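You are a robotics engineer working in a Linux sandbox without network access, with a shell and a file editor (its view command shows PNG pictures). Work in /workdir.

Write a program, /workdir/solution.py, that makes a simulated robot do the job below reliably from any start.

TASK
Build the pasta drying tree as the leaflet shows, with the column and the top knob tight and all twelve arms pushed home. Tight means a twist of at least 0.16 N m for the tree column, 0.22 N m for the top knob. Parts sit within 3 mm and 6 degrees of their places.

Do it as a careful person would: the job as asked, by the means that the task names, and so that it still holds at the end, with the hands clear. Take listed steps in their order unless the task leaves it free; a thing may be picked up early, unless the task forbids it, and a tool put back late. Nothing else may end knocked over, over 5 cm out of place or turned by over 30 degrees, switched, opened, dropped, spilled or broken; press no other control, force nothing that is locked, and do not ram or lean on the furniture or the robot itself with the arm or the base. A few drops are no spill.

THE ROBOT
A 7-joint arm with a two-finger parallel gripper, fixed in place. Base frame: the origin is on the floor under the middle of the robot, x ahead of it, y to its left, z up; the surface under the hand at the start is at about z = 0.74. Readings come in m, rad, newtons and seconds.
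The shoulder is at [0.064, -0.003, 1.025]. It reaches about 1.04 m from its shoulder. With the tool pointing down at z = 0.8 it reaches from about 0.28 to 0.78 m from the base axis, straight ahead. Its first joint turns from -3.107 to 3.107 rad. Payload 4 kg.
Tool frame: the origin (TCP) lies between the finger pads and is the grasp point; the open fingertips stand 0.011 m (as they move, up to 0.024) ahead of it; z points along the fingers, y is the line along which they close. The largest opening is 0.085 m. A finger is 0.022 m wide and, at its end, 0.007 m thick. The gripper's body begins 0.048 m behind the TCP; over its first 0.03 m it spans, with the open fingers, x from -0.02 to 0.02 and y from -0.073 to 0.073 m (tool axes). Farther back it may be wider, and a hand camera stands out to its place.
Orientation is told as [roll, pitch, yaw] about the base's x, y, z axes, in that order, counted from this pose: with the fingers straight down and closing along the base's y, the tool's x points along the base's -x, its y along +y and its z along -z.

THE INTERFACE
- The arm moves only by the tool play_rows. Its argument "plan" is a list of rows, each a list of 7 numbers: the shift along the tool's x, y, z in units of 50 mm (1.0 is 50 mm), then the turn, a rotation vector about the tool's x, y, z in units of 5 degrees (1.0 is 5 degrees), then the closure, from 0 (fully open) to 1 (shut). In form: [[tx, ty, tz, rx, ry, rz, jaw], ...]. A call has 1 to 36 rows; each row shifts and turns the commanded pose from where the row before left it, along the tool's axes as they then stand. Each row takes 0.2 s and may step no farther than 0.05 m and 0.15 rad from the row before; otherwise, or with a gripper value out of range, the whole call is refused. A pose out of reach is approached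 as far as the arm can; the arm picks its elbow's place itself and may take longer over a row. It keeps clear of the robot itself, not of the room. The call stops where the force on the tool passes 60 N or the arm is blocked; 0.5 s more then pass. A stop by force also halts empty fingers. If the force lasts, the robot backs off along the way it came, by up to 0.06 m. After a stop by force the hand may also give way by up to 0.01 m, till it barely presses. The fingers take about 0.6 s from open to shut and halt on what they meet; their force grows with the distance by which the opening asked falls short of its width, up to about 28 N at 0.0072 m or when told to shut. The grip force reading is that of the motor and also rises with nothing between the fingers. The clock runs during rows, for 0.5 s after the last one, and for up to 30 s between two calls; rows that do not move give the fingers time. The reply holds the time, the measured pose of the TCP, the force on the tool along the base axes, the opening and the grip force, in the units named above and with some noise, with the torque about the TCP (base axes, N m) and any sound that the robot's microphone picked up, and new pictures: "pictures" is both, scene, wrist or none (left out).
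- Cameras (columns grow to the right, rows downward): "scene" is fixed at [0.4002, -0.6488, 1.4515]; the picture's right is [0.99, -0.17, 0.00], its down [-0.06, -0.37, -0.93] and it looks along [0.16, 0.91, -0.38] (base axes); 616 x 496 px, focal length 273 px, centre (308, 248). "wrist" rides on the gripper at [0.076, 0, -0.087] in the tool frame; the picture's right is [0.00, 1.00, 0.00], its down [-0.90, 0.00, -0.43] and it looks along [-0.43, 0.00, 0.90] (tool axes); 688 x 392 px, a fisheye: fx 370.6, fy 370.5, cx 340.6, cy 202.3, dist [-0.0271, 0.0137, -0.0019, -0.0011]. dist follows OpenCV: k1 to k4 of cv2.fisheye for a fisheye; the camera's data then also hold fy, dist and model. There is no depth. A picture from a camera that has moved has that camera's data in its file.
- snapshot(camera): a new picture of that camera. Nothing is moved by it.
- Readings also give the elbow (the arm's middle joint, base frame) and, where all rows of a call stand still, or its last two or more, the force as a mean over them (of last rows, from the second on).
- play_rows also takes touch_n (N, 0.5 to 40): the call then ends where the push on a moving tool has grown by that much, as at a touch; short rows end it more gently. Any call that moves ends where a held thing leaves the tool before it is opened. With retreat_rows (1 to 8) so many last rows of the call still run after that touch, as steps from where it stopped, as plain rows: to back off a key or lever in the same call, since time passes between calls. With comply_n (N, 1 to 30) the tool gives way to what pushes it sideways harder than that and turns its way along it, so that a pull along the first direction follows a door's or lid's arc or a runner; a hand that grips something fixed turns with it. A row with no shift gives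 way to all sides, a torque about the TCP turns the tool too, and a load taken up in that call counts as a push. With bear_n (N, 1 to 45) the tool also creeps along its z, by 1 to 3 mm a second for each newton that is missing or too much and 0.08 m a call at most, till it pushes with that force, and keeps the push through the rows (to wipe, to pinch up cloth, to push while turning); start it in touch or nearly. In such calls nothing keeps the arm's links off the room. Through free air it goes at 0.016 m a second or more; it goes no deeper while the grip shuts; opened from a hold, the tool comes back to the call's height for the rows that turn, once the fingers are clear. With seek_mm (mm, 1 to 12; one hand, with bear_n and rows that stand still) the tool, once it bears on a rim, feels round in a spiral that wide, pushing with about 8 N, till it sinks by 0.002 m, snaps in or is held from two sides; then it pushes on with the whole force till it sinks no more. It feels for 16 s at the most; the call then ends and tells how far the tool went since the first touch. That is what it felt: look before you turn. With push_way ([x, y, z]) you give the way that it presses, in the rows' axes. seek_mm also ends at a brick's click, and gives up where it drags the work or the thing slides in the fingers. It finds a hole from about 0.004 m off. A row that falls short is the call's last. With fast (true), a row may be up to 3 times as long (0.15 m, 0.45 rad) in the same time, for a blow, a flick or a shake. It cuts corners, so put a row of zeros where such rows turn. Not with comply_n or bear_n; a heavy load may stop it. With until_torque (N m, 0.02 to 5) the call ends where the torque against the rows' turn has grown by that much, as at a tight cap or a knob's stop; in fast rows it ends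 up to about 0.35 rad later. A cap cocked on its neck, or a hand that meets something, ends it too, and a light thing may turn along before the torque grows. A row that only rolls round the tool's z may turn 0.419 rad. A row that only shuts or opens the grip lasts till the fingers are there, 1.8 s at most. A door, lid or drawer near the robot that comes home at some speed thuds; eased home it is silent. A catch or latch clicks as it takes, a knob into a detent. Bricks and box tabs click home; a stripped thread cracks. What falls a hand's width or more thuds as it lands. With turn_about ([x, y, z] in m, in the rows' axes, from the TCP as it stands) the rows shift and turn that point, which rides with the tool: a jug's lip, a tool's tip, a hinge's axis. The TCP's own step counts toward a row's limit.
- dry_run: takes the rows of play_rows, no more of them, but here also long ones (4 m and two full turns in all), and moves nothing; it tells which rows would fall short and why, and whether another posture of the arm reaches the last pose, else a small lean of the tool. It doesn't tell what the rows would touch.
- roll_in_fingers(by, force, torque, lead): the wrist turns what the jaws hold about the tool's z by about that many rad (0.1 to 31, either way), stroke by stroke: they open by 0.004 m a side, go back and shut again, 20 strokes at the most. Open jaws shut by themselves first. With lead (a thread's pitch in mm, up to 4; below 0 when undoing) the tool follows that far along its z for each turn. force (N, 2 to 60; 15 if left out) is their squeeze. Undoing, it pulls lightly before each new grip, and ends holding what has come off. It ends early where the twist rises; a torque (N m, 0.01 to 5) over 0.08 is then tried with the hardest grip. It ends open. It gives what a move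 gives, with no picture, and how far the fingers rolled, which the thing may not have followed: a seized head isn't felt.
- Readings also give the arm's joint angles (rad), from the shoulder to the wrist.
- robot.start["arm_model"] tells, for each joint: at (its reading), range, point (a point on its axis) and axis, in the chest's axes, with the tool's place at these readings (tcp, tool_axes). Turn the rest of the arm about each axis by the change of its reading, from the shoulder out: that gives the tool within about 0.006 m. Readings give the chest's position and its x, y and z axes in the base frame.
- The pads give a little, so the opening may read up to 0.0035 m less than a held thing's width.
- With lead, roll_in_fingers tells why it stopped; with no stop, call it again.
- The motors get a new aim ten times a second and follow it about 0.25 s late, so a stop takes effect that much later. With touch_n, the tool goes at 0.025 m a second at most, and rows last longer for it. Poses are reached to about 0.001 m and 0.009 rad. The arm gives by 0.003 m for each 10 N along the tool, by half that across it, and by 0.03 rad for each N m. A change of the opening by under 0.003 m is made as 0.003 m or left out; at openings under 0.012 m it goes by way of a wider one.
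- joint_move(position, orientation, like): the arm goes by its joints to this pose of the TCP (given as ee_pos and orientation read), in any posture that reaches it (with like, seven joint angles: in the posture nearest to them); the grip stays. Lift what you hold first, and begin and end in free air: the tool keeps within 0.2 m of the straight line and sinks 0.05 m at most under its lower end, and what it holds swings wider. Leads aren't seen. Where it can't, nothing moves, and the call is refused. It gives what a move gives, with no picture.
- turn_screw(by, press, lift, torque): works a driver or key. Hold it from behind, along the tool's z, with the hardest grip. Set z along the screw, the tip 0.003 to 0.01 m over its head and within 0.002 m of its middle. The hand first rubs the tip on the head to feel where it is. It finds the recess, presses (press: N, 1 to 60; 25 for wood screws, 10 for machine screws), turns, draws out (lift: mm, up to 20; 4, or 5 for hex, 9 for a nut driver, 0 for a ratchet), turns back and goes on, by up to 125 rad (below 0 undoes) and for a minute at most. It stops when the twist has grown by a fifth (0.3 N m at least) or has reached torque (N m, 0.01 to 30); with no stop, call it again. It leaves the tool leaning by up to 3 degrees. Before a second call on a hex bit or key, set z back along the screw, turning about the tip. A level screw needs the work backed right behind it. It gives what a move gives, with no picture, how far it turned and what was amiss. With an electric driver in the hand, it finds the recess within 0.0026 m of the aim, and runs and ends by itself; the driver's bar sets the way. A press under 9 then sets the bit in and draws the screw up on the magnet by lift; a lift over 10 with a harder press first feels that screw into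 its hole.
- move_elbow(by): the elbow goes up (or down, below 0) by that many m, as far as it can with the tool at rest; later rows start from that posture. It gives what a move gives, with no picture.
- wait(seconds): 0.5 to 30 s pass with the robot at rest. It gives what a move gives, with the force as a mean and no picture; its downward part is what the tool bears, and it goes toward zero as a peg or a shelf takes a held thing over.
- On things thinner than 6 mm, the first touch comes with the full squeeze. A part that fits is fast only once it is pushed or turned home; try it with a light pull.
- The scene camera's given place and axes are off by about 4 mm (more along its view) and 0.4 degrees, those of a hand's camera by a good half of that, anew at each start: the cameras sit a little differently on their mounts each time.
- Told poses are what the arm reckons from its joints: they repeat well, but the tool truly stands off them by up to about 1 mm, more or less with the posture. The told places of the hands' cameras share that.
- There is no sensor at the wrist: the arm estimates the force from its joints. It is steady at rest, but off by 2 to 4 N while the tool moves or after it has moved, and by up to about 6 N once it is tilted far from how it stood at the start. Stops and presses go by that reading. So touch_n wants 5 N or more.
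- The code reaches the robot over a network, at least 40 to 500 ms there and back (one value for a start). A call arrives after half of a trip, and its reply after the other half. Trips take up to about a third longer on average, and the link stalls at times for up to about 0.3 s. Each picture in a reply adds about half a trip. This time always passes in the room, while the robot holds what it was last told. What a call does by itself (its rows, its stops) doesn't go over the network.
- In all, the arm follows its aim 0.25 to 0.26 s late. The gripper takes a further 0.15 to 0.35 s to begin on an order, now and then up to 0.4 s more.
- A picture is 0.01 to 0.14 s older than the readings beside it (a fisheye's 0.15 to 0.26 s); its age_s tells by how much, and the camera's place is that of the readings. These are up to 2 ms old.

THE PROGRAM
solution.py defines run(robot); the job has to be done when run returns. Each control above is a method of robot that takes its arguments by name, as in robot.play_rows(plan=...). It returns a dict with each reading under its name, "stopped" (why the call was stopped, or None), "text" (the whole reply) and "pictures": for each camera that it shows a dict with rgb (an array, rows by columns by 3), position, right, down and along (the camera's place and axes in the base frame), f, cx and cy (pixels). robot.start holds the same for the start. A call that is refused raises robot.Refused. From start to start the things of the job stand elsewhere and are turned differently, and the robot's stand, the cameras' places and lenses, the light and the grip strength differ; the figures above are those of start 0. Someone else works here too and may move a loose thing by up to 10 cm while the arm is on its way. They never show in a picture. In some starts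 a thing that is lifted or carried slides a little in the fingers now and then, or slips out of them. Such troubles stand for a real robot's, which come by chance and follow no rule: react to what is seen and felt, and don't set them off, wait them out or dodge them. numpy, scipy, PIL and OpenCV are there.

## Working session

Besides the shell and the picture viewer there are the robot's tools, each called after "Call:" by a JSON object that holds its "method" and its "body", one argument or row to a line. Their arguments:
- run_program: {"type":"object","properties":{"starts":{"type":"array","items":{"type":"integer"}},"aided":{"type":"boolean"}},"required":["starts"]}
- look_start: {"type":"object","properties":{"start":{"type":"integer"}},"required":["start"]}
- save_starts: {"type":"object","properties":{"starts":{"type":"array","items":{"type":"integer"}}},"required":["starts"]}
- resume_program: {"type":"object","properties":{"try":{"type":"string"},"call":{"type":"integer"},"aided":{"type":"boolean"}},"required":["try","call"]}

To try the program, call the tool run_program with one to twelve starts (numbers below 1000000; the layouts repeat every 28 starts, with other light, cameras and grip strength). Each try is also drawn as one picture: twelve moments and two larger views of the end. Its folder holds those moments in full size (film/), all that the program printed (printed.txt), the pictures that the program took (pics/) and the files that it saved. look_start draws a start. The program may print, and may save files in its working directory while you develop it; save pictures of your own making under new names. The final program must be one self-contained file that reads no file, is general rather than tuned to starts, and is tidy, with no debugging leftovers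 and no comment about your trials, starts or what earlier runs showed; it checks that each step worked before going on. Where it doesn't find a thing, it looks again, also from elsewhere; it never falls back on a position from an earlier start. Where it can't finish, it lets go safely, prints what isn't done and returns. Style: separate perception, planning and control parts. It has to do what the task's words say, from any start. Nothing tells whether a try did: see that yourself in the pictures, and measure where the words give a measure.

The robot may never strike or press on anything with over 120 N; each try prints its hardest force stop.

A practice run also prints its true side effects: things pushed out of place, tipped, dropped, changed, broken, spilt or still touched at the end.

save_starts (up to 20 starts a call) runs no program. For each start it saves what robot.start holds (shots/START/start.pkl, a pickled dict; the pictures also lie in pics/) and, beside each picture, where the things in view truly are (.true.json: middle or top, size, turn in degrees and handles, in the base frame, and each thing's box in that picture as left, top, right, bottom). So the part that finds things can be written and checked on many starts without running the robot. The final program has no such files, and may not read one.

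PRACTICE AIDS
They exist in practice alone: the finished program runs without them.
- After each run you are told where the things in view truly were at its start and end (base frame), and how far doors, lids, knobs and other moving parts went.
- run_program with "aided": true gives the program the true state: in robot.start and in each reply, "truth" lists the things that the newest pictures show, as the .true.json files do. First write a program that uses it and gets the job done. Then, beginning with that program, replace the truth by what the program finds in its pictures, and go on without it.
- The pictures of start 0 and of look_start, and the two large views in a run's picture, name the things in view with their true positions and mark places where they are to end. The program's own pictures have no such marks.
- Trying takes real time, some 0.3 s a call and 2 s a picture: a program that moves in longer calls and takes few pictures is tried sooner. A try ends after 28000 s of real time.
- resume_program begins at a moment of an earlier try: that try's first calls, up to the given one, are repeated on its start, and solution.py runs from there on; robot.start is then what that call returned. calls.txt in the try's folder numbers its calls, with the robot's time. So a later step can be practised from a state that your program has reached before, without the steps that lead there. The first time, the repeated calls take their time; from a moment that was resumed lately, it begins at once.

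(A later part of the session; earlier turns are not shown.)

Call:
{"method": "run_program", "body": {
  "starts": [0,1,2,3],
  "aided": true
}}

```text
start 0: the program ran to its end; ended at 985 s after 270 calls; force stops 0; side effects: sk arm5 is still touched; picture: runs/041_start0/film.png
truly, at the start (base frame, m): marble base middle [0.437, 0.291, 0.759], turned -39.0 degrees; arm hub middle [0.112, 0.498, 0.754], turned 165.0 degrees; tree spacer middle [0.328, 0.202, 0.75], turned -157.0 degrees; drying arm middle [0.196, 0.773, 0.746], turned 34.0 degrees; drying arm middle [0.04, 0.619, 0.746], turned 134.0 degrees; drying arm middle [0.247, 0.595, 0.762], turned 52.0 degrees; drying arm middle [0.364, 0.478, 0.746], turned -126.0 degrees; arm hub middle [0.081, 0.689, 0.754], turned 69.0 degrees; tree spacer middle [0.805, -0.027, 0.75], turned 43.0 degrees; drying arm middle [0.435, 0.631, 0.746], turned 144.0 degrees; drying arm middle [0.349, 0.516, 0.762], turned 52.0 degrees; drying arm middle [0.59, 0.312, 0.746], turned -111.0 degrees; drying arm middle [0.792, 0.03, 0.746], turned 48.0 degrees; arm hub middle [0.243, 0.311, 0.754], turned -175.0 degrees; tree spacer middle [0.596, -0.042, 0.75], turned 105.0 degrees; drying arm middle [0.698, 0.174, 0.762], turned 46.0 degrees
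truly, at the end (base frame, m): marble base middle [0.437, 0.291, 0.759], turned -39.0 degrees; arm hub middle [0.438, 0.291, 0.946], turned 142.0 degrees; tree spacer middle [0.437, 0.292, 0.922], turned -144.0 degrees; drying arm middle [0.196, 0.773, 0.746], turned 34.0 degrees; drying arm middle [0.04, 0.619, 0.746], turned 134.0 degrees; drying arm middle [0.247, 0.595, 0.762], turned 52.0 degrees; drying arm middle [0.364, 0.478, 0.746], turned -126.0 degrees; arm hub middle [0.438, 0.292, 0.994], turned -8.0 degrees; tree spacer middle [0.438, 0.291, 1.018], turned 73.0 degrees; drying arm middle [0.435, 0.631, 0.746], turned 144.0 degrees; drying arm middle [0.452, 0.214, 0.99], turned -9.0 degrees; drying arm middle [0.471, 0.209, 0.893], turned -69.0 degrees; drying arm middle [0.792, 0.03, 0.746], turned 48.0 degrees; arm hub middle [0.438, 0.292, 0.898], turned -68.0 degrees; tree spacer middle [0.437, 0.291, 0.97], turned 149.0 degrees; drying arm middle [0.698, 0.174, 0.762], turned 46.0 degrees
Trouble while fitting the middle hub: the holes of the hub are not seen.
Trouble while fitting arm 2 of the bottom hub: the arm cannot be brought to its place as it is held.
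Trouble while fitting arm 2 of the bottom hub: the arm cannot be brought to its place as it is held.
Trouble while fitting arm 2 of the bottom hub: the arm cannot be brought to its place as it is held.
Trouble while fitting arm 2 of the bottom hub: the arm cannot be brought to its place as it is held.
Trouble while fitting arm 2 of the bottom hub: the arm cannot be brought to its place as it is held.
Trouble while fitting arm 2 of the bottom hub: the arm cannot be brought to its place as it is held.
Not done: fitting arm 2 of the bottom hub; fitting arm 3 of the bottom hub; fitting arm 4 of the bottom hub; fitting arm 1 of the middle hub; fitting arm 2 of the middle hub; fitting arm 3 of the middle hub; fitting arm 4 of the middle hub; fitting arm 1 of the top hub; fitting arm 2 of the top hub; fitting arm 3 of the top hub; fitting arm 4 of the top hub.

start 1: the program ran to its end; ended at 1231 s after 350 calls; force stops 0; side effects: sk arm3 is still touched; picture: runs/041_start1/film.png
truly, at the start (base frame, m): marble base middle [0.571, 0.033, 0.759], turned -91.0 degrees; arm hub middle [0.43, 0.468, 0.754], turned 105.0 degrees; tree spacer middle [0.648, -0.147, 0.75], turned 178.0 degrees; drying arm middle [0.552, 0.53, 0.749], turned 92.0 degrees; drying arm middle [0.562, 0.393, 0.762], turned 13.0 degrees; drying arm middle [0.571, 0.351, 0.762], turned 13.0 degrees; drying arm middle [0.581, 0.308, 0.762], turned 13.0 degrees; arm hub middle [0.434, 0.283, 0.754], turned 154.0 degrees; tree spacer middle [0.487, -0.175, 0.75], turned -108.0 degrees; drying arm middle [0.59, 0.267, 0.762], turned 13.0 degrees; drying arm middle [0.306, 0.411, 0.746], turned 104.0 degrees; drying arm middle [0.602, -0.268, 0.762], turned -14.0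 degrees; drying arm middle [0.592, -0.31, 0.762], turned -14.0 degrees; arm hub middle [0.328, 0.195, 0.754], turned 141.0 degrees; tree spacer middle [0.283, -0.072, 0.75], turned -122.0 degrees; drying arm middle [0.582, -0.353, 0.762], turned -14.0 degrees
truly, at the end (base frame, m): marble base middle [0.571, 0.034, 0.759], turned -91.0 degrees; arm hub middle [0.57, 0.034, 0.994], turned 35.0 degrees; tree spacer middle [0.57, 0.034, 0.97], turned -134.0 degrees; drying arm middle [0.552, 0.53, 0.749], turned 92.0 degrees; drying arm middle [0.562, 0.391, 0.762], turned 13.0 degrees; drying arm middle [0.572, 0.349, 0.762], turned 13.0 degrees; drying arm middle [0.631, -0.021, 0.986], turned -112.0 degrees; arm hub middle [0.57, 0.035, 0.898], turned -22.0 degrees; tree spacer middle [0.57, 0.034, 0.922], turned -76.0 degrees; drying arm middle [0.604, 0.117, 0.893], turned 68.0 degrees; drying arm middle [0.306, 0.411, 0.746], turned 104.0 degrees; drying arm middle [0.602, -0.268, 0.762], turned -14.0 degrees; drying arm middle [0.592, -0.31, 0.762], turned -14.0 degrees; arm hub middle [0.57, 0.034, 0.946], turned 6.0 degrees; tree spacer middle [0.571, 0.034, 1.018], turned -151.0 degrees; drying arm middle [0.582, -0.353, 0.762], turned -14.0 degrees
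Trouble while screwing the column down: there is no clear path to a pose.
Trouble while fitting the middle hub: the hub is no longer where it was seen.
Trouble while staggering the hubs: the hubs do not stay staggered.
Trouble while fitting arm 2 of the bottom hub: the arm cannot be brought to its place as it is held.
Trouble while fitting arm 2 of the bottom hub: the arm cannot be brought to its place as it is held.
Trouble while fitting arm 2 of the bottom hub: the arm cannot be brought to its place as it is held.
Trouble while fitting arm 2 of the bottom hub: the arm cannot be brought to its place as it is held.
Trouble while fitting arm 2 of the bottom hub: the arm cannot be brought to its place as it is held.
Trouble while fitting arm 2 of the bottom hub: the arm cannot be brought to its place as it is held.
Not done: fitting arm 2 of the bottom hub; fitting arm 3 of the bottom hub; fitting arm 4 of the bottom hub; fitting arm 1 of the middle hub; fitting arm 2 of the middle hub; fitting arm 3 of the middle hub; fitting arm 4 of the middle hub; fitting arm 1 of the top hub; fitting arm 2 of the top hub; fitting arm 3 of the top hub; fitting arm 4 of the top hub.

start 2: the program ran to its end; ended at 1807 s after 706 calls; force stops 0; side effects: none; picture: runs/041_start2/film.png
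truly, at the start (base frame, m): marble base middle [0.357, -0.083, 0.759], turned 104.0 degrees; arm hub middle [0.277, 0.355, 0.754], turned 111.0 degrees; tree spacer middle [0.267, -0.507, 0.75], turned -53.0 degrees; drying arm middle [0.386, 0.292, 0.746], turned 87.0 degrees; drying arm middle [0.589, 0.342, 0.759], turned 180.0 degrees; drying arm middle [0.504, 0.405, 0.746], turned 169.0 degrees; drying arm middle [0.379, 0.097, 0.746], turned 175.0 degrees; arm hub middle [0.292, 0.254, 0.754], turned -19.0 degrees; tree spacer middle [0.327, -0.246, 0.75], turned -89.0 degrees; drying arm middle [0.581, -0.122, 0.746], turned 108.0 degrees; drying arm middle [0.622, 0.221, 0.746], turned 87.0 degrees; drying arm middle [0.436, -0.219, 0.746], turned 172.0 degrees; drying arm middle [0.314, -0.379, 0.746], turned -151.0 degrees; arm hub middle [0.346, 0.162, 0.754], turned -86.0 degrees; tree spacer middle [0.392, -0.296, 0.75], turned -70.0 degrees; drying arm middle [0.536, -0.368, 0.762], turned -4.0 degrees
truly, at the end (base frame, m): marble base middle [0.357, -0.083, 0.759], turned 104.0 degrees; arm hub middle [0.357, -0.083, 0.994], turned 28.0 degrees; tree spacer middle [0.357, -0.083, 1.018], turned -14.0 degrees; drying arm middle [0.176, -0.062, 0.052], turned -125.0 degrees; drying arm middle [0.399, -0.161, 0.989], turned 118.0 degrees; drying arm middle [0.311, -0.159, 0.893], turned 59.0 degrees; arm hub middle [0.357, -0.083, 0.946], turned -91.0 degrees; drying arm middle [0.401, -0.004, 0.893], turned -118.0 degrees; drying arm middle [0.013, -0.229, 0.052], turned 85.0 degrees; drying arm middle [0.432, -0.132, 0.895], turned 146.0 degrees; drying arm middle [0.283, -0.033, 0.893], turned 146.0 degrees; arm hub middle [0.358, -0.083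, 0.898], turned -122.0 degrees; tree spacer middle [0.357, -0.083, 0.97], turned -41.0 degrees; drying arm middle [0.447, -0.089, 0.941], turned -5.0 degrees; drying arm middle [0.622, -0.192, 0.746], turned 56.0 degrees; drying arm middle [0.265, -0.077, 0.939], turned -4.0 degrees
Trouble while fitting the bottom hub: a straight move was stopped: stopped in row 6: the held thing left the tool; the commanded pose is now the measured one.
Trouble while fitting the bottom hub: the fingers are 0 mm apart and do not hold the hub.
Trouble while tightening the knob: the knob does not get tight.
Trouble while fitting arm 2 of the bottom hub: the arm cannot be brought to its place as it is held.
The tree is built.

start 3: the program ran to its end; ended at 1154 s after 395 calls; force stops 0; side effects: sk arm5 is still touched; picture: runs/041_start3/film.png
truly, at the start (base frame, m): marble base middle [0.424, 0.325, 0.759], turned -38.0 degrees; arm hub middle [0.162, 0.475, 0.754], turned -94.0 degrees; tree spacer middle [0.403, 0.138, 0.75], turned -64.0 degrees; drying arm middle [0.235, 0.648, 0.762], turned 46.0 degrees; drying arm middle [0.266, 0.618, 0.762], turned 46.0 degrees; drying arm middle [0.17, 0.711, 0.746], turned -3.0 degrees; drying arm middle [0.328, 0.557, 0.762], turned 46.0 degrees; arm hub middle [0.095, 0.604, 0.754], turned 33.0 degrees; tree spacer middle [0.604, -0.071, 0.75], turned -112.0 degrees; drying arm middle [0.199, 0.404, 0.746], turned -136.0 degrees; drying arm middle [0.389, 0.498, 0.762], turned 46.0 degrees; drying arm middle [0.521, 0.009, 0.746], turned 124.0 degrees; drying arm middle [0.735, 0.21, 0.762], turned -117.0 degrees; arm hub middle [0.546, 0.241, 0.754], turned -125.0 degrees; tree spacer middle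 [0.628, 0.289, 0.75], turned -159.0 degrees; drying arm middle [0.77, 0.145, 0.762], turned 56.0 degrees
truly, at the end (base frame, m): marble base middle [0.424, 0.325, 0.759], turned -38.0 degrees; arm hub middle [0.423, 0.325, 0.946], turned 56.0 degrees; tree spacer middle [0.423, 0.325, 0.922], turned -51.0 degrees; drying arm middle [0.235, 0.649, 0.762], turned 46.0 degrees; drying arm middle [0.266, 0.618, 0.762], turned 46.0 degrees; drying arm middle [0.17, 0.711, 0.746], turned -3.0 degrees; drying arm middle [0.328, 0.557, 0.762], turned 46.0 degrees; arm hub middle [0.423, 0.326, 0.994], turned -5.0 degrees; tree spacer middle [0.424, 0.326, 1.018], turned -59.0 degrees; drying arm middle [0.199, 0.404, 0.746], turned -136.0 degrees; drying arm middle [0.443, 0.248, 0.989], turned -5.0 degrees; drying arm middle [0.521, 0.009, 0.746], turned 124.0 degrees; drying arm middle [0.735, 0.21, 0.762], turned -117.0 degrees; arm hub middle [0.423, 0.324, 0.898], turned 116.0 degrees; tree spacer middle [0.424, 0.326, 0.97], turned -143.0 degrees; drying arm middle [0.77, 0.145, 0.762], turned 56.0 degrees
Trouble while tightening the knob: the knob does not get tight.
Trouble while fitting arm 1 of the bottom hub: the arm cannot be brought to its place as it is held.
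Trouble while fitting arm 1 of the bottom hub: the arm cannot be brought to its place as it is held.
Trouble while fitting arm 1 of the bottom hub: the arm cannot be brought to its place as it is held.
Trouble while fitting arm 1 of the bottom hub: the arm cannot be brought to its place as it is held.
Trouble while fitting arm 1 of the bottom hub: the arm cannot be brought to its place as it is held.
Trouble while fitting arm 1 of the bottom hub: the arm cannot be brought to its place as it is held.
Not done: fitting arm 1 of the bottom hub; fitting arm 2 of the bottom hub; fitting arm 3 of the bottom hub; fitting arm 4 of the bottom hub; fitting arm 1 of the middle hub; fitting arm 2 of the middle hub; fitting arm 3 of the middle hub; fitting arm 4 of the middle hub; fitting arm 1 of the top hub; fitting arm 2 of the top hub; fitting arm 3 of the top hub; fitting arm 4 of the top hub.
```

```bash
cd /workdir; ls runs | tail -5
```

```text
040_start0
041_start0
041_start1
041_start2
041_start3
```

```bash
cd /workdir && nproc; free -m | head -2; ls -l --time-style=full-iso runs/041_start*/{trace.txt,printed.txt,film.png,calls.txt} runs/040_start0/{trace.txt,film.png} | awk '{print $7,$9}'; ls -l --time-style=full-iso runs/041_start2/pics/*png | awk '{print $7,$9}' | sed -n '1~12p'; cat runs/041_start2/trace.txt | cut -c1-150 | sed -n '1,150p'
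```

```text
2
               total        used        free      shared  buff/cache   available
Mem:            3984         325        3702          13         160        3659
00:00:00.000000000 runs/040_start0/film.png
08:11:03.828507696 runs/040_start0/trace.txt
00:00:00.000000000 runs/041_start0/calls.txt
00:00:00.000000000 runs/041_start0/film.png
08:41:43.528425077 runs/041_start0/printed.txt
08:41:43.528425077 runs/041_start0/trace.txt
00:00:00.000000000 runs/041_start1/calls.txt
00:00:00.000000000 runs/041_start1/film.png
08:47:39.480409091 runs/041_start1/printed.txt
08:47:39.480409091 runs/041_start1/trace.txt
00:00:00.000000000 runs/041_start2/calls.txt
00:00:00.000000000 runs/041_start2/film.png
09:17:19.212329166 runs/041_start2/printed.txt
09:17:19.212329166 runs/041_start2/trace.txt
00:00:00.000000000 runs/041_start3/calls.txt
00:00:00.000000000 runs/041_start3/film.png
09:04:08.492364676 runs/041_start3/printed.txt
09:04:08.492364676 runs/041_start3/trace.txt
00:00:00.000000000 runs/041_start2/pics/000_scene.png
00:00:00.000000000 runs/041_start2/pics/028_wrist.png
00:00:00.000000000 runs/041_start2/pics/127_wrist.png
00:00:00.000000000 runs/041_start2/pics/173_wrist.png
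00:00:00.000000000 runs/041_start2/pics/264_wrist.png
00:00:00.000000000 runs/041_start2/pics/396_wrist.png
00:00:00.000000000 runs/041_start2/pics/491_wrist.png
00:00:00.000000000 runs/041_start2/pics/527_wrist.png
00:00:00.000000000 runs/041_start2/pics/602_wrist.png
00:00:00.000000000 runs/041_start2/pics/662_wrist.png
00:00:00.000000000 runs/041_start2/pics/733_wrist.png
[30 68s] STEP setting the column on its stud
[32 82s] base 1.00 [-0.2  0.3  0. ]
[35 90s] refit column 0.89 [-0.3799 -0.6577  0.    ] [0.6027 0.0381 0.88  ]
[41 102s] held column 0.50 0.63 [ 0.9  0.  -0.5] -0.14
[43 105s]    ! play_rows stopped in row 5: the force on the tool changed by as much as was asked
[43 105s] peck [0. 0. 0.] 0.98 [ 2.6  0.4 -3.5]
[46 109s]    ! play_rows stopped in row 5: the force on the tool changed by as much as was asked
[46 109s] peck [-0.9 -1.6  0. ] -1.18 [ 1.8  1.6 -4. ]
[49 112s]    ! play_rows stopped in row 5: the force on the tool changed by as much as was asked
[49 112s] peck [0.9 1.6 0. ] 0.68 [ 2.6  0.1 -2.7]
[52 116s]    ! play_rows stopped in row 5: the force on the tool changed by as much as was asked
[52 116s] peck [ 1.6 -0.9 -0. ] 0.88 [ 3.2  0.1 -3.4]
[55 120s]    ! play_rows stopped in row 5: the force on the tool changed by as much as was asked
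[55 120s] peck [-1.6  0.9  0. ] 0.68 [ 1.2  0.  -3.5]
[58 124s]    ! play_rows stopped in row 5: the force on the tool changed by as much as was asked
[58 124s] peck [ 0.7 -2.5  0. ] 0.88 [ 1.4  0.3 -2.5]
[61 128s] peck [-2.5 -0.7  0. ] -7.98 [ 4.7 -0.8 -1.5]
[63 131s] STEP screwing the column down
[67 188s] rolled ['fingers rolled: 12.008', 'strokes: 5'] [ 0.3567 -0.0829  1.0364]
[68 244s] rolled ['fingers rolled: 12.008', 'strokes: 5'] [ 0.3568 -0.0828  1.0334]
[69 294s] rolled ['fingers rolled: 7.976', 'strokes: 4'] [ 0.3565 -0.083   1.0323]
[70 302s] rolled ['fingers rolled: 0.995', 'strokes: 1'] [ 0.3569 -0.0825  1.0322]
[72 305s] STEP tightening the column
[77 320s] tighten 0.86 None [-0.57, 0.25, -0.15] [0.6 2.1 3.7]
[81 329s] tighten 0.29 stopped in row 9: the torque grew by the amount asked; the commanded pose is now the measured one [-0.32, 0.09, -0.33] [1.3 2.6
[85 335s] tighten 0.16 stopped in row 6: the torque grew by the amount asked; the commanded pose is now the measured one [-0.46, 0.18, -0.03] [1.7 1.7
[91 344s] tree 0.86 [-0.6602  0.3389  0.    ] [ 0.357  -0.0829  0.764 ]
[91 344s] STEP fitting the bottom hub
[93 361s] refit hub 0.57 [-1.2226 -1.0471  0.    ] [0.346  0.1604 0.754 ]
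[93 361s] yaw 3.14 0.91 3.14
[97 369s]    ! play_rows stopped in row 6: the held thing left the tool
[97 369s] TROUBLE a straight move was stopped: stopped in row 6: the held thing left the tool; the commanded pose is now the measured one
[98 371s] TROUBLE the fingers are 0 mm apart and do not hold the hub
[118 426s] refit hub 0.85 [-1.7  0.6  0. ] [0.3494 0.1626 0.754 ]
[118 426s] yaw 11.02 0.69 11.02
[124 438s] held hub 0.12 0.54 [-1.6 -0.   0.4] -0.76
[124 438s] rod 0.76 [ 0.1 -0.2  0. ]
[126 442s] peck [0. 0. 0.] -11.92 [-0.4  0.8  1.7]
[127 449s] slid [0.1 0.9 2.9] [-1.5 -2.1  1.9]
[130 453s] tree 0.85 [0.0998 0.3481 0.    ] [ 0.3573 -0.0827  0.764 ]
[130 453s] yaw -1.01 0.69 58.38
[130 453s] STEP fitting the bottom spacer
[132 456s] refit spacer 0.97 [1.  2.3 0. ] [ 0.3286 -0.244   0.75  ]
[138 468s] held spacer 0.97 0.98 [-0.3  0.   0.6] 0.28
[138 468s] rod 0.79 [-0.2  0.1  0. ]
[140 471s]    ! play_rows stopped in row 6: the force on the tool changed by as much as was asked
[140 471s] peck [ 0. -0.  0.] -0.56 [0.  2.2 2.7]
[143 476s] peck [0.5 1.7 0. ] -12.33 [0.9 2.3 2.4]
[144 482s] slid [0.3 2.7 2.9] [-0.3  1.7  2.1]
[147 486s] tree 0.91 [0.7504 0.9087 0.    ] [ 0.3579 -0.0817  0.764 ]
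[147 486s] STEP fitting the middle hub
[149 492s] refit hub 0.99 [-1.6  0.   0. ] [0.2916 0.2545 0.754 ]
[149 492s] yaw -19.51 0.64 70.49
[155 504s] held hub 0.11 0.54 [-1.5 -0.  -0.4] -0.82
[155 504s] rod 0.82 [-0.2  0.7  0. ]
[157 507s]    ! play_rows stopped in row 6: the force on the tool changed by as much as was asked
[157 507s] peck [ 0. -0.  0.] -1.13 [-1.1  1.2  2.2]
[160 511s]    ! play_rows stopped in row 5: the force on the tool changed by as much as was asked
[160 511s] peck [0.4 1.8 0. ] -0.09 [0.7 2.2 1.4]
[163 516s] peck [-0.4 -1.8  0. ] -11.69 [0.6 1.2 1.5]
[164 521s] slid [-0.6 -1.9  1.8] [-0.5  1.6  0.7]
[167 525s] tree 0.96 [0.5407 0.3249 0.    ] [ 0.3582 -0.0806  0.764 ]
[167 525s] yaw -0.10 1.21 88.28
[167 525s] STEP fitting the middle spacer
[169 528s] refit spacer 1.00 [0.4 1.4 0. ] [ 0.3939 -0.295   0.75  ]
[175 541s] held spacer 0.99 0.97 [-0.5 -0.   0.7] 0.63
[175 541s] rod 0.78 [0.2 1.4 0. ]
[177 544s]    ! play_rows stopped in row 6: the force on the tool changed by as much as was asked
[177 544s] peck [ 0. -0.  0.] -2.16 [-0.4  0.5  1.2]
[180 548s]    ! play_rows stopped in row 5: the force on the tool changed by as much as was asked
[180 548s] peck [0.5 1.7 0. ] -0.20 [0.4 1.4 2.8]
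[183 552s] peck [-0.5 -1.7  0. ] -12.38 [0.3 2.1 1.4]
[184 556s] slid [-0.5 -1.8  1.6] [-2.6  0.6  2.7]
[187 560s] tree 0.82 [-0.1943 -1.1245  0.    ] [ 0.3581 -0.0804  0.764 ]
[187 560s] STEP fitting the top hub
[191 569s] refit hub 0.75 [-1.7 -0.3  0. ] [0.2769 0.3548 0.754 ]
[191 569s] yaw 21.04 0.53 21.04
[197 582s] held hub 0.29 0.71 [-2.   0.   1.5] 0.79
[197 582s] rod 0.96 [0.1 0.1 0. ]
[199 585s]    ! play_rows stopped in row 6: the force on the tool changed by as much as was asked
[199 585s] peck [ 0. -0.  0.] -1.20 [0.1 0.6 1.9]
[202 589s]    ! play_rows stopped in row 5: the force on the tool changed by as much as was asked
[202 589s] peck [0.7 1.7 0. ] -0.09 [-1.6  1.1  1.7]
[205 593s]    ! play_rows stopped in row 5: the force on the tool changed by as much as was asked
[205 593s] peck [-0.7 -1.7  0. ] -1.90 [-0.6  0.3  0.6]
[208 597s]    ! play_rows stopped in row 5: the force on the tool changed by as much as was asked
[208 597s] peck [-1.7  0.7  0. ] -0.10 [0.5 2.6 2.3]
[211 600s]    ! play_rows stopped in row 5: the force on the tool changed by as much as was asked
[211 600s] peck [ 1.7 -0.7  0. ] -0.10 [-2.   1.5  1.4]
[214 604s]    ! play_rows stopped in row 5: the force on the tool changed by as much as was asked
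[214 604s] peck [-1.   2.4 -0. ] -0.20 [0.1 2.6 2.4]
[217 608s]    ! play_rows stopped in row 5: the force on the tool changed by as much as was asked
[217 608s] peck [2.4 1.  0. ] -0.10 [-0.5  1.6 -0.1]
[220 612s] peck [-2.4 -1.   0. ] -11.50 [ 0.8 -1.3  2.4]
[221 616s] slid [-1.6 -2.1  3.2] [ 2.2 -2.5  1.6]
[224 620s] tree 0.68 [-0.3433 -0.5639  0.    ] [ 0.3579 -0.0808  0.764 ]
[224 620s] yaw 0.16 0.69 28.44
[224 620s] STEP fitting the top spacer
[226 625s] refit spacer 1.00 [0.6359 0.8926 0.    ] [ 0.2691 -0.5073  0.75  ]
[233 640s] held spacer 0.66 1.00 [-0.4  0.  -0.4] 1.46
[233 640s] rod 0.88 [-0.3 -1.1  0. ]
[235 644s] peck [ 0. -0.  0.] -11.88 [-0.4  3.2  2.2]
[236 646s] slid [0.1 0.2 1.8] [-0.3  0.7  2. ]
[239 649s] tree 0.81 [-0.1366  0.2398  0.    ] [ 0.3575 -0.0817  0.764 ]
[239 649s] STEP staggering the hubs
[243 656s] tree 0.79 [-0.1 -1.9  0. ] [ 0.3574 -0.0836  0.764 ]
[243 656s] yaw -0.34 0.51 58.04
[243 656s] yaw -0.04 0.50 88.23
[243 656s] yaw -0.86 0.77 27.58
[243 656s] STEP screwing the knob on
[245 662s] refit knob 0.96 [1.2108 0.5289 0.    ] [ 0.6383 -0.5875  0.7595]
[251 676s] held knob 0.74 0.89 [-1.5 -0.   0.7] -1.25
[251 676s] rod 0.76 [-0.5  0.3  0. ]
[253 680s] peck [ 0. -0.  0.] -8.31 [0.3 1.5 2.7]
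[254 705s] rolled ['fingers rolled: 0.035', 'strokes: 2', 'stopped: the twist at the wrist rose to the torque asked for'] [ 0.3503 -0.0847  1.0695]
[256 708s] STEP tightening the knob
[262 727s] tighten 1.36 None [-0.11, 0.08, -0.13] [-0.7  3.9 -0.7]
[266 741s] tighten 1.36 None [-0.31, 0.07, -0.21] [-0.6  3.5 -0.3]
[270 759s] tighten 1.36 None [-0.31, -0.01, -0.05] [-2.1  4.9  0.6]
[274 776s] tighten 1.36 None [-0.06, -0.11, -0.12] [-0.5  1.2  0.2]
[278 791s] tighten 1.35 None [-0.31, 0.08, -0.22] [1.1 1.7 0.2]
[282 800s] tighten 0.14 stopped in row 5: the torque grew by the amount asked; the commanded pose is now the measured one [-0.21, 0.25, -0.02] [1.4 1.
[286 817s] tighten 1.36 None [-0.25, -0.15, -0.06] [-0.5  1.1  0. ]
[290 831s] tighten 1.35 None [-0.12, 0.18, -0.21] [ 1.4 -0.2  0.7]
[294 845s] tighten 1.35 None [-0.32, -0.06, -0.05] [-1.1  4.  -0.8]
[298 859s] tighten 1.35 None [0.01, 0.09, -0.2] [-0.1  1.1 -0.9]
[302 873s] tighten 1.35 None [-0.07, 0.19, -0.16] [ 0.3  1.5 -0.6]
[306 888s] tighten 1.35 None [-0.38, 0.2, -0.09] [ 0.6  2.3 -0.2]
[310 903s] tighten 1.35 None [-0.26, -0.07, -0.24] [0.3 2.3 0.2]
[314 918s] tighten 1.35 None [-0.24, 0.06, -0.12] [ 0.4  1.4 -1.3]
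[318 932s] tighten 1.35 None [-0.27, 0.2, -0.06] [0.9 2.4 1.6]
[322 946s] tighten 1.34 None [-0.19, 0.32, -0.13] [-0.4  3.1 -1. ]
[326 961s] tighten 1.34 None [-0.3, 0.17, -0.3] [ 0.6  2.4 -0.9]
[330 975s] tighten 1.34 None [-0.12, -0.1, -0.27] [-0.4  0.9 -0.6]
[334 990s] tighten 1.35 None [-0.17, 0.04, -0.21] [ 0.7  1.3 -2.5]
[338 1008s] tighten 1.34 None [-0.21, -0.01, -0.16] [ 0.   1.7 -0.1]
[342 1016s] TROUBLE the knob does not get tight
[365 1073s] tighten 1.36 None [-0.01, -0.08, -0.18] [-1.   2.8 -2.2]
[369 1090s] tighten 1.36 None [-0.04, 0.13, -0.2] [-0.3  1.1 -0.9]
[373 1106s] tighten 1.36 None [-0.17, 0.0, -0.05] [0.  1.3 0.3]
[377 1121s] tighten 1.36 None [-0.28, 0.16, 0.01] [-0.1  2.5 -2.6]
[381 1136s] tighten 1.35 None [-0.05, 0.1, -0.13] [0.1 1.1 0. ]
[385 1150s] tighten 1.35 None [-0.24, 0.08, -0.18] [ 0.   1.2 -0.9]
[389 1167s] tighten 1.36 None [-0.04, 0.1, -0.11] [-0.3  1.4  1.8]
[393 1183s] tighten 1.35 None [-0.13, -0.02, -0.2] [ 0.8  0.9 -1.5]
[397 1198s] tighten 1.34 None [-0.03, -0.04, 0.16] [-0.2  0.4  0. ]
[401 1207s] tighten 0.24 stopped in row 8: the torque grew by the amount asked; the commanded pose is now the measured one [-0.14, -0.01, -0.25] [ 0.9
[405 1215s] tighten 0.27 stopped in row 8: the torque grew by the amount asked; the commanded pose is now the measured one [-0.24, -0.12, -0.22] [-0.9
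[411 1225s] tree 0.82 [0.4384 0.0871 0.    ] [ 0.3573 -0.0832  0.764 ]
[411 1225s] yaw 0.49 0.56 58.53
```

```bash
cd /workdir && cat runs/041_start2/trace.txt | cut -c1-120 | sed -n '151,300p' | grep -v "STEP" | awk '{ $1=""; $2=""; printf "%s |", $0; if ($0 ~ /fitted arm/) print "" }' | sed 's/  */ /g'; echo; echo ---1; cat runs/041_start1/trace.txt | cut -c1-110 | grep -v "force on the tool changed" | head -120 | awk '{ $2=""; printf "%s |", $0; if ($0 ~ /STEP/) print "" }' | sed 's/  */ /g'
```

```text
 yaw 0.06 0.59 88.30 | yaw -0.17 0.75 27.41 | refit arm 0.99 [-0.8185 0.1977 0.2031] [ 0.4364 -0.219 0.7462] | held arm 0.25 0.96 [-1.3 -0. -0.2] -0.09 | tree 0.77 [0.1861 0.3375 0. ] [ 0.3575 -0.0829 0.764 ] | yaw 0.40 0.66 58.93 | probe [0. 0. 0.] 0.37 [-0.4 1.4 0.7] | home -4.00 2.91 [ 4.8 -2. 0. ] | fitted arm 0.57 [ -0. -0.6 159.2] |
 refit arm 1.00 [-0.3383 0.2921 0.2525] [0.3792 0.0972 0.7457] | held arm 0.25 0.89 [-2.8 -0. 1.5] -0.34 | tree 0.94 [1.2174 0.6403 0. ] [ 0.3587 -0.0822 0.764 ] | yaw -1.88 0.96 57.05 | TROUBLE the arm cannot be brought to its place as it is held | refit arm 0.96 [-0.9387 0.5645 -0.0349] [0.4392 0.0592 0.7455] | held arm 0.25 0.68 [-0.6 -0. 4.6] 1.94 | tree 0.86 [-0.8 1.4 0. ] [ 0.3579 -0.0808 0.764 ] | yaw 2.09 0.76 59.14 | probe [0. 0. 0.] -0.38 [-0.2 -0.5 -0.2] | home -4.00 3.50 [-4.6 -4.4 0.8] | fitted arm 0.37 [ 0. -0.9 160.6] |
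 refit arm 1.00 [-0.8391 0.903 -0.4647] [ 0.5816 -0.1216 0.745 ] | held arm 0.28 0.30 [-0.4 0. 0.5] -0.04 | tree 0.82 [ 0.7 -2.5 0. ] [ 0.3586 -0.0833 0.764 ] | yaw -1.80 0.71 57.33 | probe [0. 0. 0.] 2.10 [2.4 4.9 3.5] | probe [ 1.7 -1.1 0. ] 4.11 [5.1 6.9 0. ] | probe [-1.7 1.1 0. ] 2.07 [2.8 3.7 1. ] | probe [-0. 0. -2.] 4.70 [6.8 8.1 1.9] | probe [0. 0. 2.] -0.51 [0.3 0.7 0.6] | home -4.00 1.96 [ 3.6 4.5 -0.3] | home -6.00 3.93 [ 4.5 7. -0.6] | fitted arm 0.25 [ -0.3 -0.5 159.3] |
 refit arm 1.00 [0.1432 0.3345 0.6191] [ 0.3152 -0.379 0.7466] | held arm 0.86 0.80 [-0.2 -0. 2.4] 1.81 | tree 0.83 [ 0.5 -1.7 0. ] [ 0.359 -0.085 0.764] | yaw -0.64 0.92 56.69 | probe [0. 0. 0.] 0.41 [ 1.7 0.5 -2.7] | home -4.00 3.79 [-5.9 5.4 -1.5] | fitted arm 0.74 [ -0.2 -0.3 161.6] |
 refit arm 0.74 [-0.7913 1.2083 0.6532] [ 0.5366 -0.3683 0.7621] | held arm 0.95 0.92 [ 0.1 -0. 3.4] 2.31 | tree 0.83 [-0.9 1.9 0. ] [ 0.3582 -0.0831 0.764 ] | yaw -0.52 0.50 87.78 | probe [0. 0. 0.] -0.04 [ 1.4 0.2 -0.6] | home -4.00 1.96 [5.4 1.8 0.2] | home -6.00 3.25 [ 7.1 0.4 -0.1] | fitted arm 0.38 [ -0.1 1.6 158.8] |
 refit arm 1.00 [-0.1685 0.2749 0.2528] [ 0.6573 -0.2546 0.746 ] | held arm 0.69 0.69 [ 1.4 -0. 4.8] 3.14 | tree 0.75 [-0.1459 -1.1443 0. ] [ 0.358 -0.0842 0.764 ] | yaw 0.71 1.02 88.49 | probe [0. 0. 0.] 0.30 [0.3 1.7 0.5] | home -4.00 2.80 [0.2 6.5 0.8] | fitted arm 0.44 [ 0. 1.8 160.1] |
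 refit arm 1.00 [-0.9 -0.2 1.7] [0.505 0.4052 0.746 ] | held arm 0.72 0.74 [ 0.6 0. -0. ] -1.49 | tree 0.87 [-0.032 0.7512 0. ] [ 0.358 -0.0835 0.764 ] | yaw 1.61 0.38 0.10 | probe [0. 0. 0.] 1.64 [-1.3 -2.8 -0.7] | home -4.00 0.94 [-0.9 -0.9 -0.5] | home -6.00 2.64 [-1.4 -5.1 0. ] | fitted arm 0.25 [ -0.1 0.2 159.2] |
 refit arm 1.00 [0.2349 0.1849 0.4177] [ 0.3509 -0.5114 0.7463] | held arm 0.90 0.94 [-1. -0. -2.4] -2.08 | tree 0.89 [0.7709 0.3516 0. ] [ 0.3588 -0.0831 0.764 ] | yaw -1.31 0.78 88.79 | probe [0. 0. 0.] -0.32 [-0.7 0.9 2. ] | home -4.00 2.97 [-6.8 1.6 3. ] | fitted arm 0.61 [ 0.6 -0.6 160.1] |
 refit arm 1.00 [-1.6 0.6 1.3] [0.6226 0.222 0.7459] | held arm 0.25 0.88 [-0.9 -0. 4.7] 2.31 | tree 0.70 [-0.1777 0.5673 0. ] [ 0.3586 -0.0825 0.764 ] | yaw 0.35 0.87 27.76 | probe [0. 0. 0.] 1.41 [-4. -2.1 1.8] | home -4.00 1.94 [-4.6 -0.4 1. ] | home -6.00 1.69 [-4.9 -1.3 1.7] | home -8.00 1.58 [-5.1 -1. 1.4] | home -11.00 0.88 [-3.9 -1.8 0.2] | ! play_rows heard: thud | fitted arm 0.10 [ 0. -0.2 160. ] |
 refit arm 0.65 [-2.2 -1.8 3.3] [0.5891 0.3424 0.7585] | held arm 0.84 0.90 [-0.7 0. 0.4] 0.44 | tree 0.70 [-0.8062 -0.2974 0. ] [ 0.3578 -0.0828 0.764 ] | yaw -1.06 0.64 26.70 | probe [0. 0. 0.] 3.70 [ 3.2 -5.7 1. ] | probe [-1.8 -0.9 0. ] 2.13 [ 4.5 -2.3 0.8] | probe [1.8 0.9 0. ] -0.42 [-1. -0.2 -1.1] | home -4.00 2.26 [-0.6 -4.7 1.7] | fitted arm 0.26 [ -0.1 -4.5 158.9] |
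 refit arm 0.64 [-3.5 0.3 4.8] [ 0.5338 -0.4118 0.7621] | held arm 0.37 0.45 [5.8 0. 6.6] 3.54 | tree 0.66 [-0.2802 -0.3453 0. ] [ 0.3575 -0.0832 0.764 ] | yaw 3.39 0.87 30.09 | probe [0. 0. 0.] 3.04 [6.3 5. 1.6] | probe [ 1. -1.7 0. ] -0.12 [ 1.2 1.3 -0.2] | home -4.00 3.56 [5.5 4.6 0.7] | ! play_rows heard: thud | fitted arm 0.05 [ 0. 0. 160.] |
 refit arm 1.00 [-0.7 -0.6 2.2] [0.3867 0.2916 0.7463] | held arm 0.57 0.61 [0.9 0. 1.1] 2.36 | tree 0.56 [ 0.9064 -0.6196 0. ] [ 0.3584 -0.0838 0.764 ] | yaw -2.70 1.06 27.39 | ! play_rows heard: thud | stopped in row 5: the held thing left the tool | probe [0. 0. 0.] 0.50 [0. 0. 0.3] | ! play_rows heard: thud | home -4.00 -0.18 [1.3 0.3 0.9] | home -6.00 0.03 [0.8 0.7 0.8] | home -8.00 -0.34 [1. 2. 0.6] | home -11.00 0.12 [0.5 1.2 0.3] | fitted arm 0.09 [ 0. 0.3 160. ] |

---1
[33 STEP setting the column on its stud |
[35 base 1.00 [0.1 0.7 0. ] |[37 refit column 0.89 [ 0.3256 -0.5764 0. ] [0.4165 0.1215 0.88 ] |[43 held column 0.69 0.86 [ 0.2 -0. -2.4] 0.49 |[45 peck [-0. 0. 0.] -8.72 [ 2.9 -0.2 1. ] |[47 STEP screwing the column down |
[47 TROUBLE there is no clear path to a pose |[72 rolled ['fingers rolled: 12.008', 'strokes: 8'] [0.5708 0.0339 1.036 ] |[73 rolled ['fingers rolled: 12.008', 'strokes: 5'] [0.5705 0.0338 1.034 ] |[75 rolled ['fingers rolled: 0.035', 'strokes: 2', 'stopped: the twist at the wrist rose to the torque a |[77 STEP tightening the column |
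[82 tighten 0.09 stopped in row 4: the torque grew by the amount asked; the commanded pose is now the me |[86 tighten 0.28 stopped in row 8: the torque grew by the amount asked; the commanded pose is now the me |[92 tree 0.83 [-0.968 0.1776 0. ] [0.5697 0.0335 0.764 ] |[92 STEP fitting the bottom hub |
[94 refit hub 0.67 [-0.5 1.9 0. ] [0.4333 0.2847 0.754 ] |[94 yaw -25.73 0.73 64.27 |[100 held hub 0.25 0.43 [-2.1 -0. 1. ] -1.73 |[100 rod 0.66 [1.1 0.2 0. ] |[102 peck [-0. 0. 0.] -12.00 [0. 1.1 2.1] |[103 slid [ 0.3 -0.5 1.4] [0. 0.4 1.6] |[106 tree 0.73 [ 0.1433 -0.8853 0. ] [0.5709 0.0328 0.764 ] |[106 yaw -0.19 1.04 78.56 |[106 STEP fitting the bottom spacer |
[108 refit spacer 0.65 [ 0.7 -1.9 0. ] [ 0.4875 -0.177 0.75 ] |[114 held spacer 1.00 0.95 [-0.5 -0. -2.3] -7.29 |[114 rod 0.80 [-0.5 1.2 0. ] |[116 peck [-0. 0. 0.] -10.99 [ 3.4 -0.9 2.9] |[117 slid [ 1.1 -0.7 4.4] [ 4.7 -3.1 3.5] |[120 tree 0.92 [ 0.5765 -0.5925 0. ] [0.5711 0.0333 0.764 ] |[120 STEP fitting the middle hub |
[122 refit hub 0.40 [ 0.4 -2.1 0. ] [0.3275 0.1925 0.754 ] |[122 TROUBLE the hub is no longer where it was seen |[144 refit hub 0.78 [-2.5 0.1 0. ] [0.3245 0.1943 0.754 ] |[144 yaw -38.76 1.13 51.24 |[151 held hub 0.46 0.88 [1.2 0. 0.9] 2.56 |[151 rod 0.80 [-0.9 0.8 0. ] |[153 peck [ 0. -0. 0.] 0.16 [ 0.8 -0.6 0.9] |[156 peck [1.3 1.2 0. ] -12.42 [ 1.2 -1.2 1.3] |[157 slid [1.7 1.3 2.4] [ 1.9 -0.4 2.4] |[160 tree 0.92 [0.8213 0.8667 0. ] [0.5709 0.035 0.764 ] |[160 yaw -2.27 1.21 16.29 |[160 STEP fitting the middle spacer |
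[162 refit spacer 1.00 [0.8225 0.8068 0. ] [ 0.6484 -0.1468 0.75 ] |[168 held spacer 0.74 0.77 [ 1. 0. -1.2] 2.68 |[168 rod 0.88 [-1.3 -1.3 0. ] |[170 peck [ 0. -0. 0.] -12.08 [0.8 1.2 1.7] |[171 slid [ 0.8 -0.2 2.1] [ 0.5 -0.2 1.5] |[174 tree 0.85 [-0.2508 0.4159 0. ] [0.5694 0.0341 0.764 ] |[174 STEP fitting the top hub |
[176 refit hub 0.88 [-0.7101 -0.0109 0. ] [0.4292 0.4684 0.754 ] |[176 yaw 14.61 0.78 14.61 |[182 held hub 0.36 0.46 [-2. -0. 2.1] -1.86 |[182 rod 0.97 [ 0.5 -0.3 0. ] |[184 peck [ 0. -0. 0.] -11.70 [ 0.5 -1.4 2.3] |[185 slid [0.1 0.1 2.3] [ 0.3 -1.1 1.6] |[188 tree 0.92 [0.0745 0.8884 0. ] [0.5699 0.0347 0.764 ] |[188 yaw 0.14 1.25 46.42 |[188 STEP fitting the top spacer |
[190 refit spacer 1.00 [-0.4357 0.5111 0. ] [ 0.2815 -0.0715 0.75 ] |[196 held spacer 0.76 0.80 [ 0.5 -0. -0.7] 1.86 |[196 rod 0.78 [-0. -1.7 0. ] |[198 peck [0. 0. 0.] -11.91 [0.3 1.7 2.4] |[199 slid [0.4 0.9 2. ] [0.8 3. 4.2] |[202 tree 0.83 [-0.7065 0.8225 0. ] [0.5692 0.0339 0.764 ] |[202 STEP staggering the hubs |
[206 tree 0.81 [ 0.2238 -0.345 0. ] [0.5694 0.0335 0.764 ] |[206 yaw 0.60 0.45 79.16 |[206 yaw 0.03 0.61 16.32 |[206 yaw -0.91 0.65 45.52 |[217 tree 0.89 [0.149 0.7229 0. ] [0.5696 0.0342 0.764 ] |[217 yaw 0.32 0.65 76.63 |[217 yaw -2.05 0.88 14.26 |[217 yaw -2.28 0.97 43.24 |[228 tree 0.81 [-0.2315 -0.511 0. ] [0.5693 0.0337 0.764 ] |[228 yaw 0.91 0.44 75.18 |[228 yaw -1.54 0.64 12.72 |[228 yaw -1.41 0.82 41.83 |[239 tree 0.84 [-0.0363 0.3052 0. ] [0.5693 0.034 0.764 ] |[239 yaw 0.40 0.52 73.12 |[239 yaw -2.34 0.80 10.38 |[239 yaw -2.18 0.87 39.65 |[250 tree 0.85 [0.0961 0.1832 0. ] [0.5694 0.0342 0.764 ] |[250 yaw 0.07 0.55 70.45 |[250 yaw -2.48 0.80 7.90 |[250 yaw -2.41 0.89 37.24 |[257 TROUBLE the hubs do not stay staggered |[283 tree 0.80 [ 0.0948 -0.0158 0. ] [0.5695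 0.0342 0.764 ] |[283 yaw -0.45 0.73 67.45 |[283 yaw -2.51 0.88 5.39 |[283 yaw -1.49 1.04 35.76 |[283 STEP screwing the knob on |
[285 refit knob 0.94 [-0.2672 0.4867 0. ] [ 0.3968 -0.2902 0.7595] |[291 held knob 0.59 0.78 [-2.3 0. 0. ] -4.16 |[291 rod 0.00 [0. 0. 0.] |[293 peck [0. 0. 0.] -2.10 [ 0.7 -0.2 -0.6] |[296 peck [-0.5 1.7 -0. ] -0.30 [-0.5 0.8 2. ] |[299 peck [ 0.5 -1.7 0. ] -8.60 [2.1 2.6 1.8] |[300 rolled ['fingers rolled: 12.008', 'strokes: 6'] [0.5705 0.034 1.0664] |[301 rolled ['fingers rolled: 12.008', 'strokes: 6'] [0.5704 0.0339 1.0632] |[302 rolled ['fingers rolled: 12.008', 'strokes: 5'] [0.5704 0.0337 1.0615] |[304 rolled ['fingers rolled: 1.745', 'strokes: 3', 'stopped: the twist at the wrist rose to the torque |[306 STEP tightening the knob |
[311 tighten 0.14 stopped in row 5: the torque grew by the amount asked; the commanded pose is now the |[315 tighten 0.15 stopped in row 5: the torque grew by the amount asked; the commanded pose is now the |[321 tree 0.76 [ 0.5998 -0.6503 0. ] [0.5701 0.0336 0.764 ] |[321 yaw 1.30 0.70 68.75 |[321 yaw 0.21 0.98 5.60 |[321 yaw -1.58 0.93 34.18 |[321 STEP fitting arm 1 of the bottom hub |
[325 refit arm 0.79 [-0.9396 -0.4767 0.7586] [0.5892 0.266 0.7615] |[331 held arm 0.75 0.75 [ 0.2 -0. 0.9] -0.11 |[331 tree 0.83 [ 0.2044 -1.1144 0. ] [0.5703 0.0324 0.764 ] |[331 yaw -0.33 1.05 68.42 |[334 probe [0. 0. 0.] -0.05 [2.1 1.8 0.3] |[336 home -4.00 3.64 [3.8 6.3 0.1] |[340 fitted arm 0.62 [ 0. 0.7 160.7] |[340 STEP fitting arm 2 of the bottom hub |
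[344 refit arm 0.80 [-1.0709 -0.2838 0.7524] [0.5799 0.3067 0.7621] |[350 held arm 0.95 0.95 [ 0.6 -0. -0.3] -1.64 |
```

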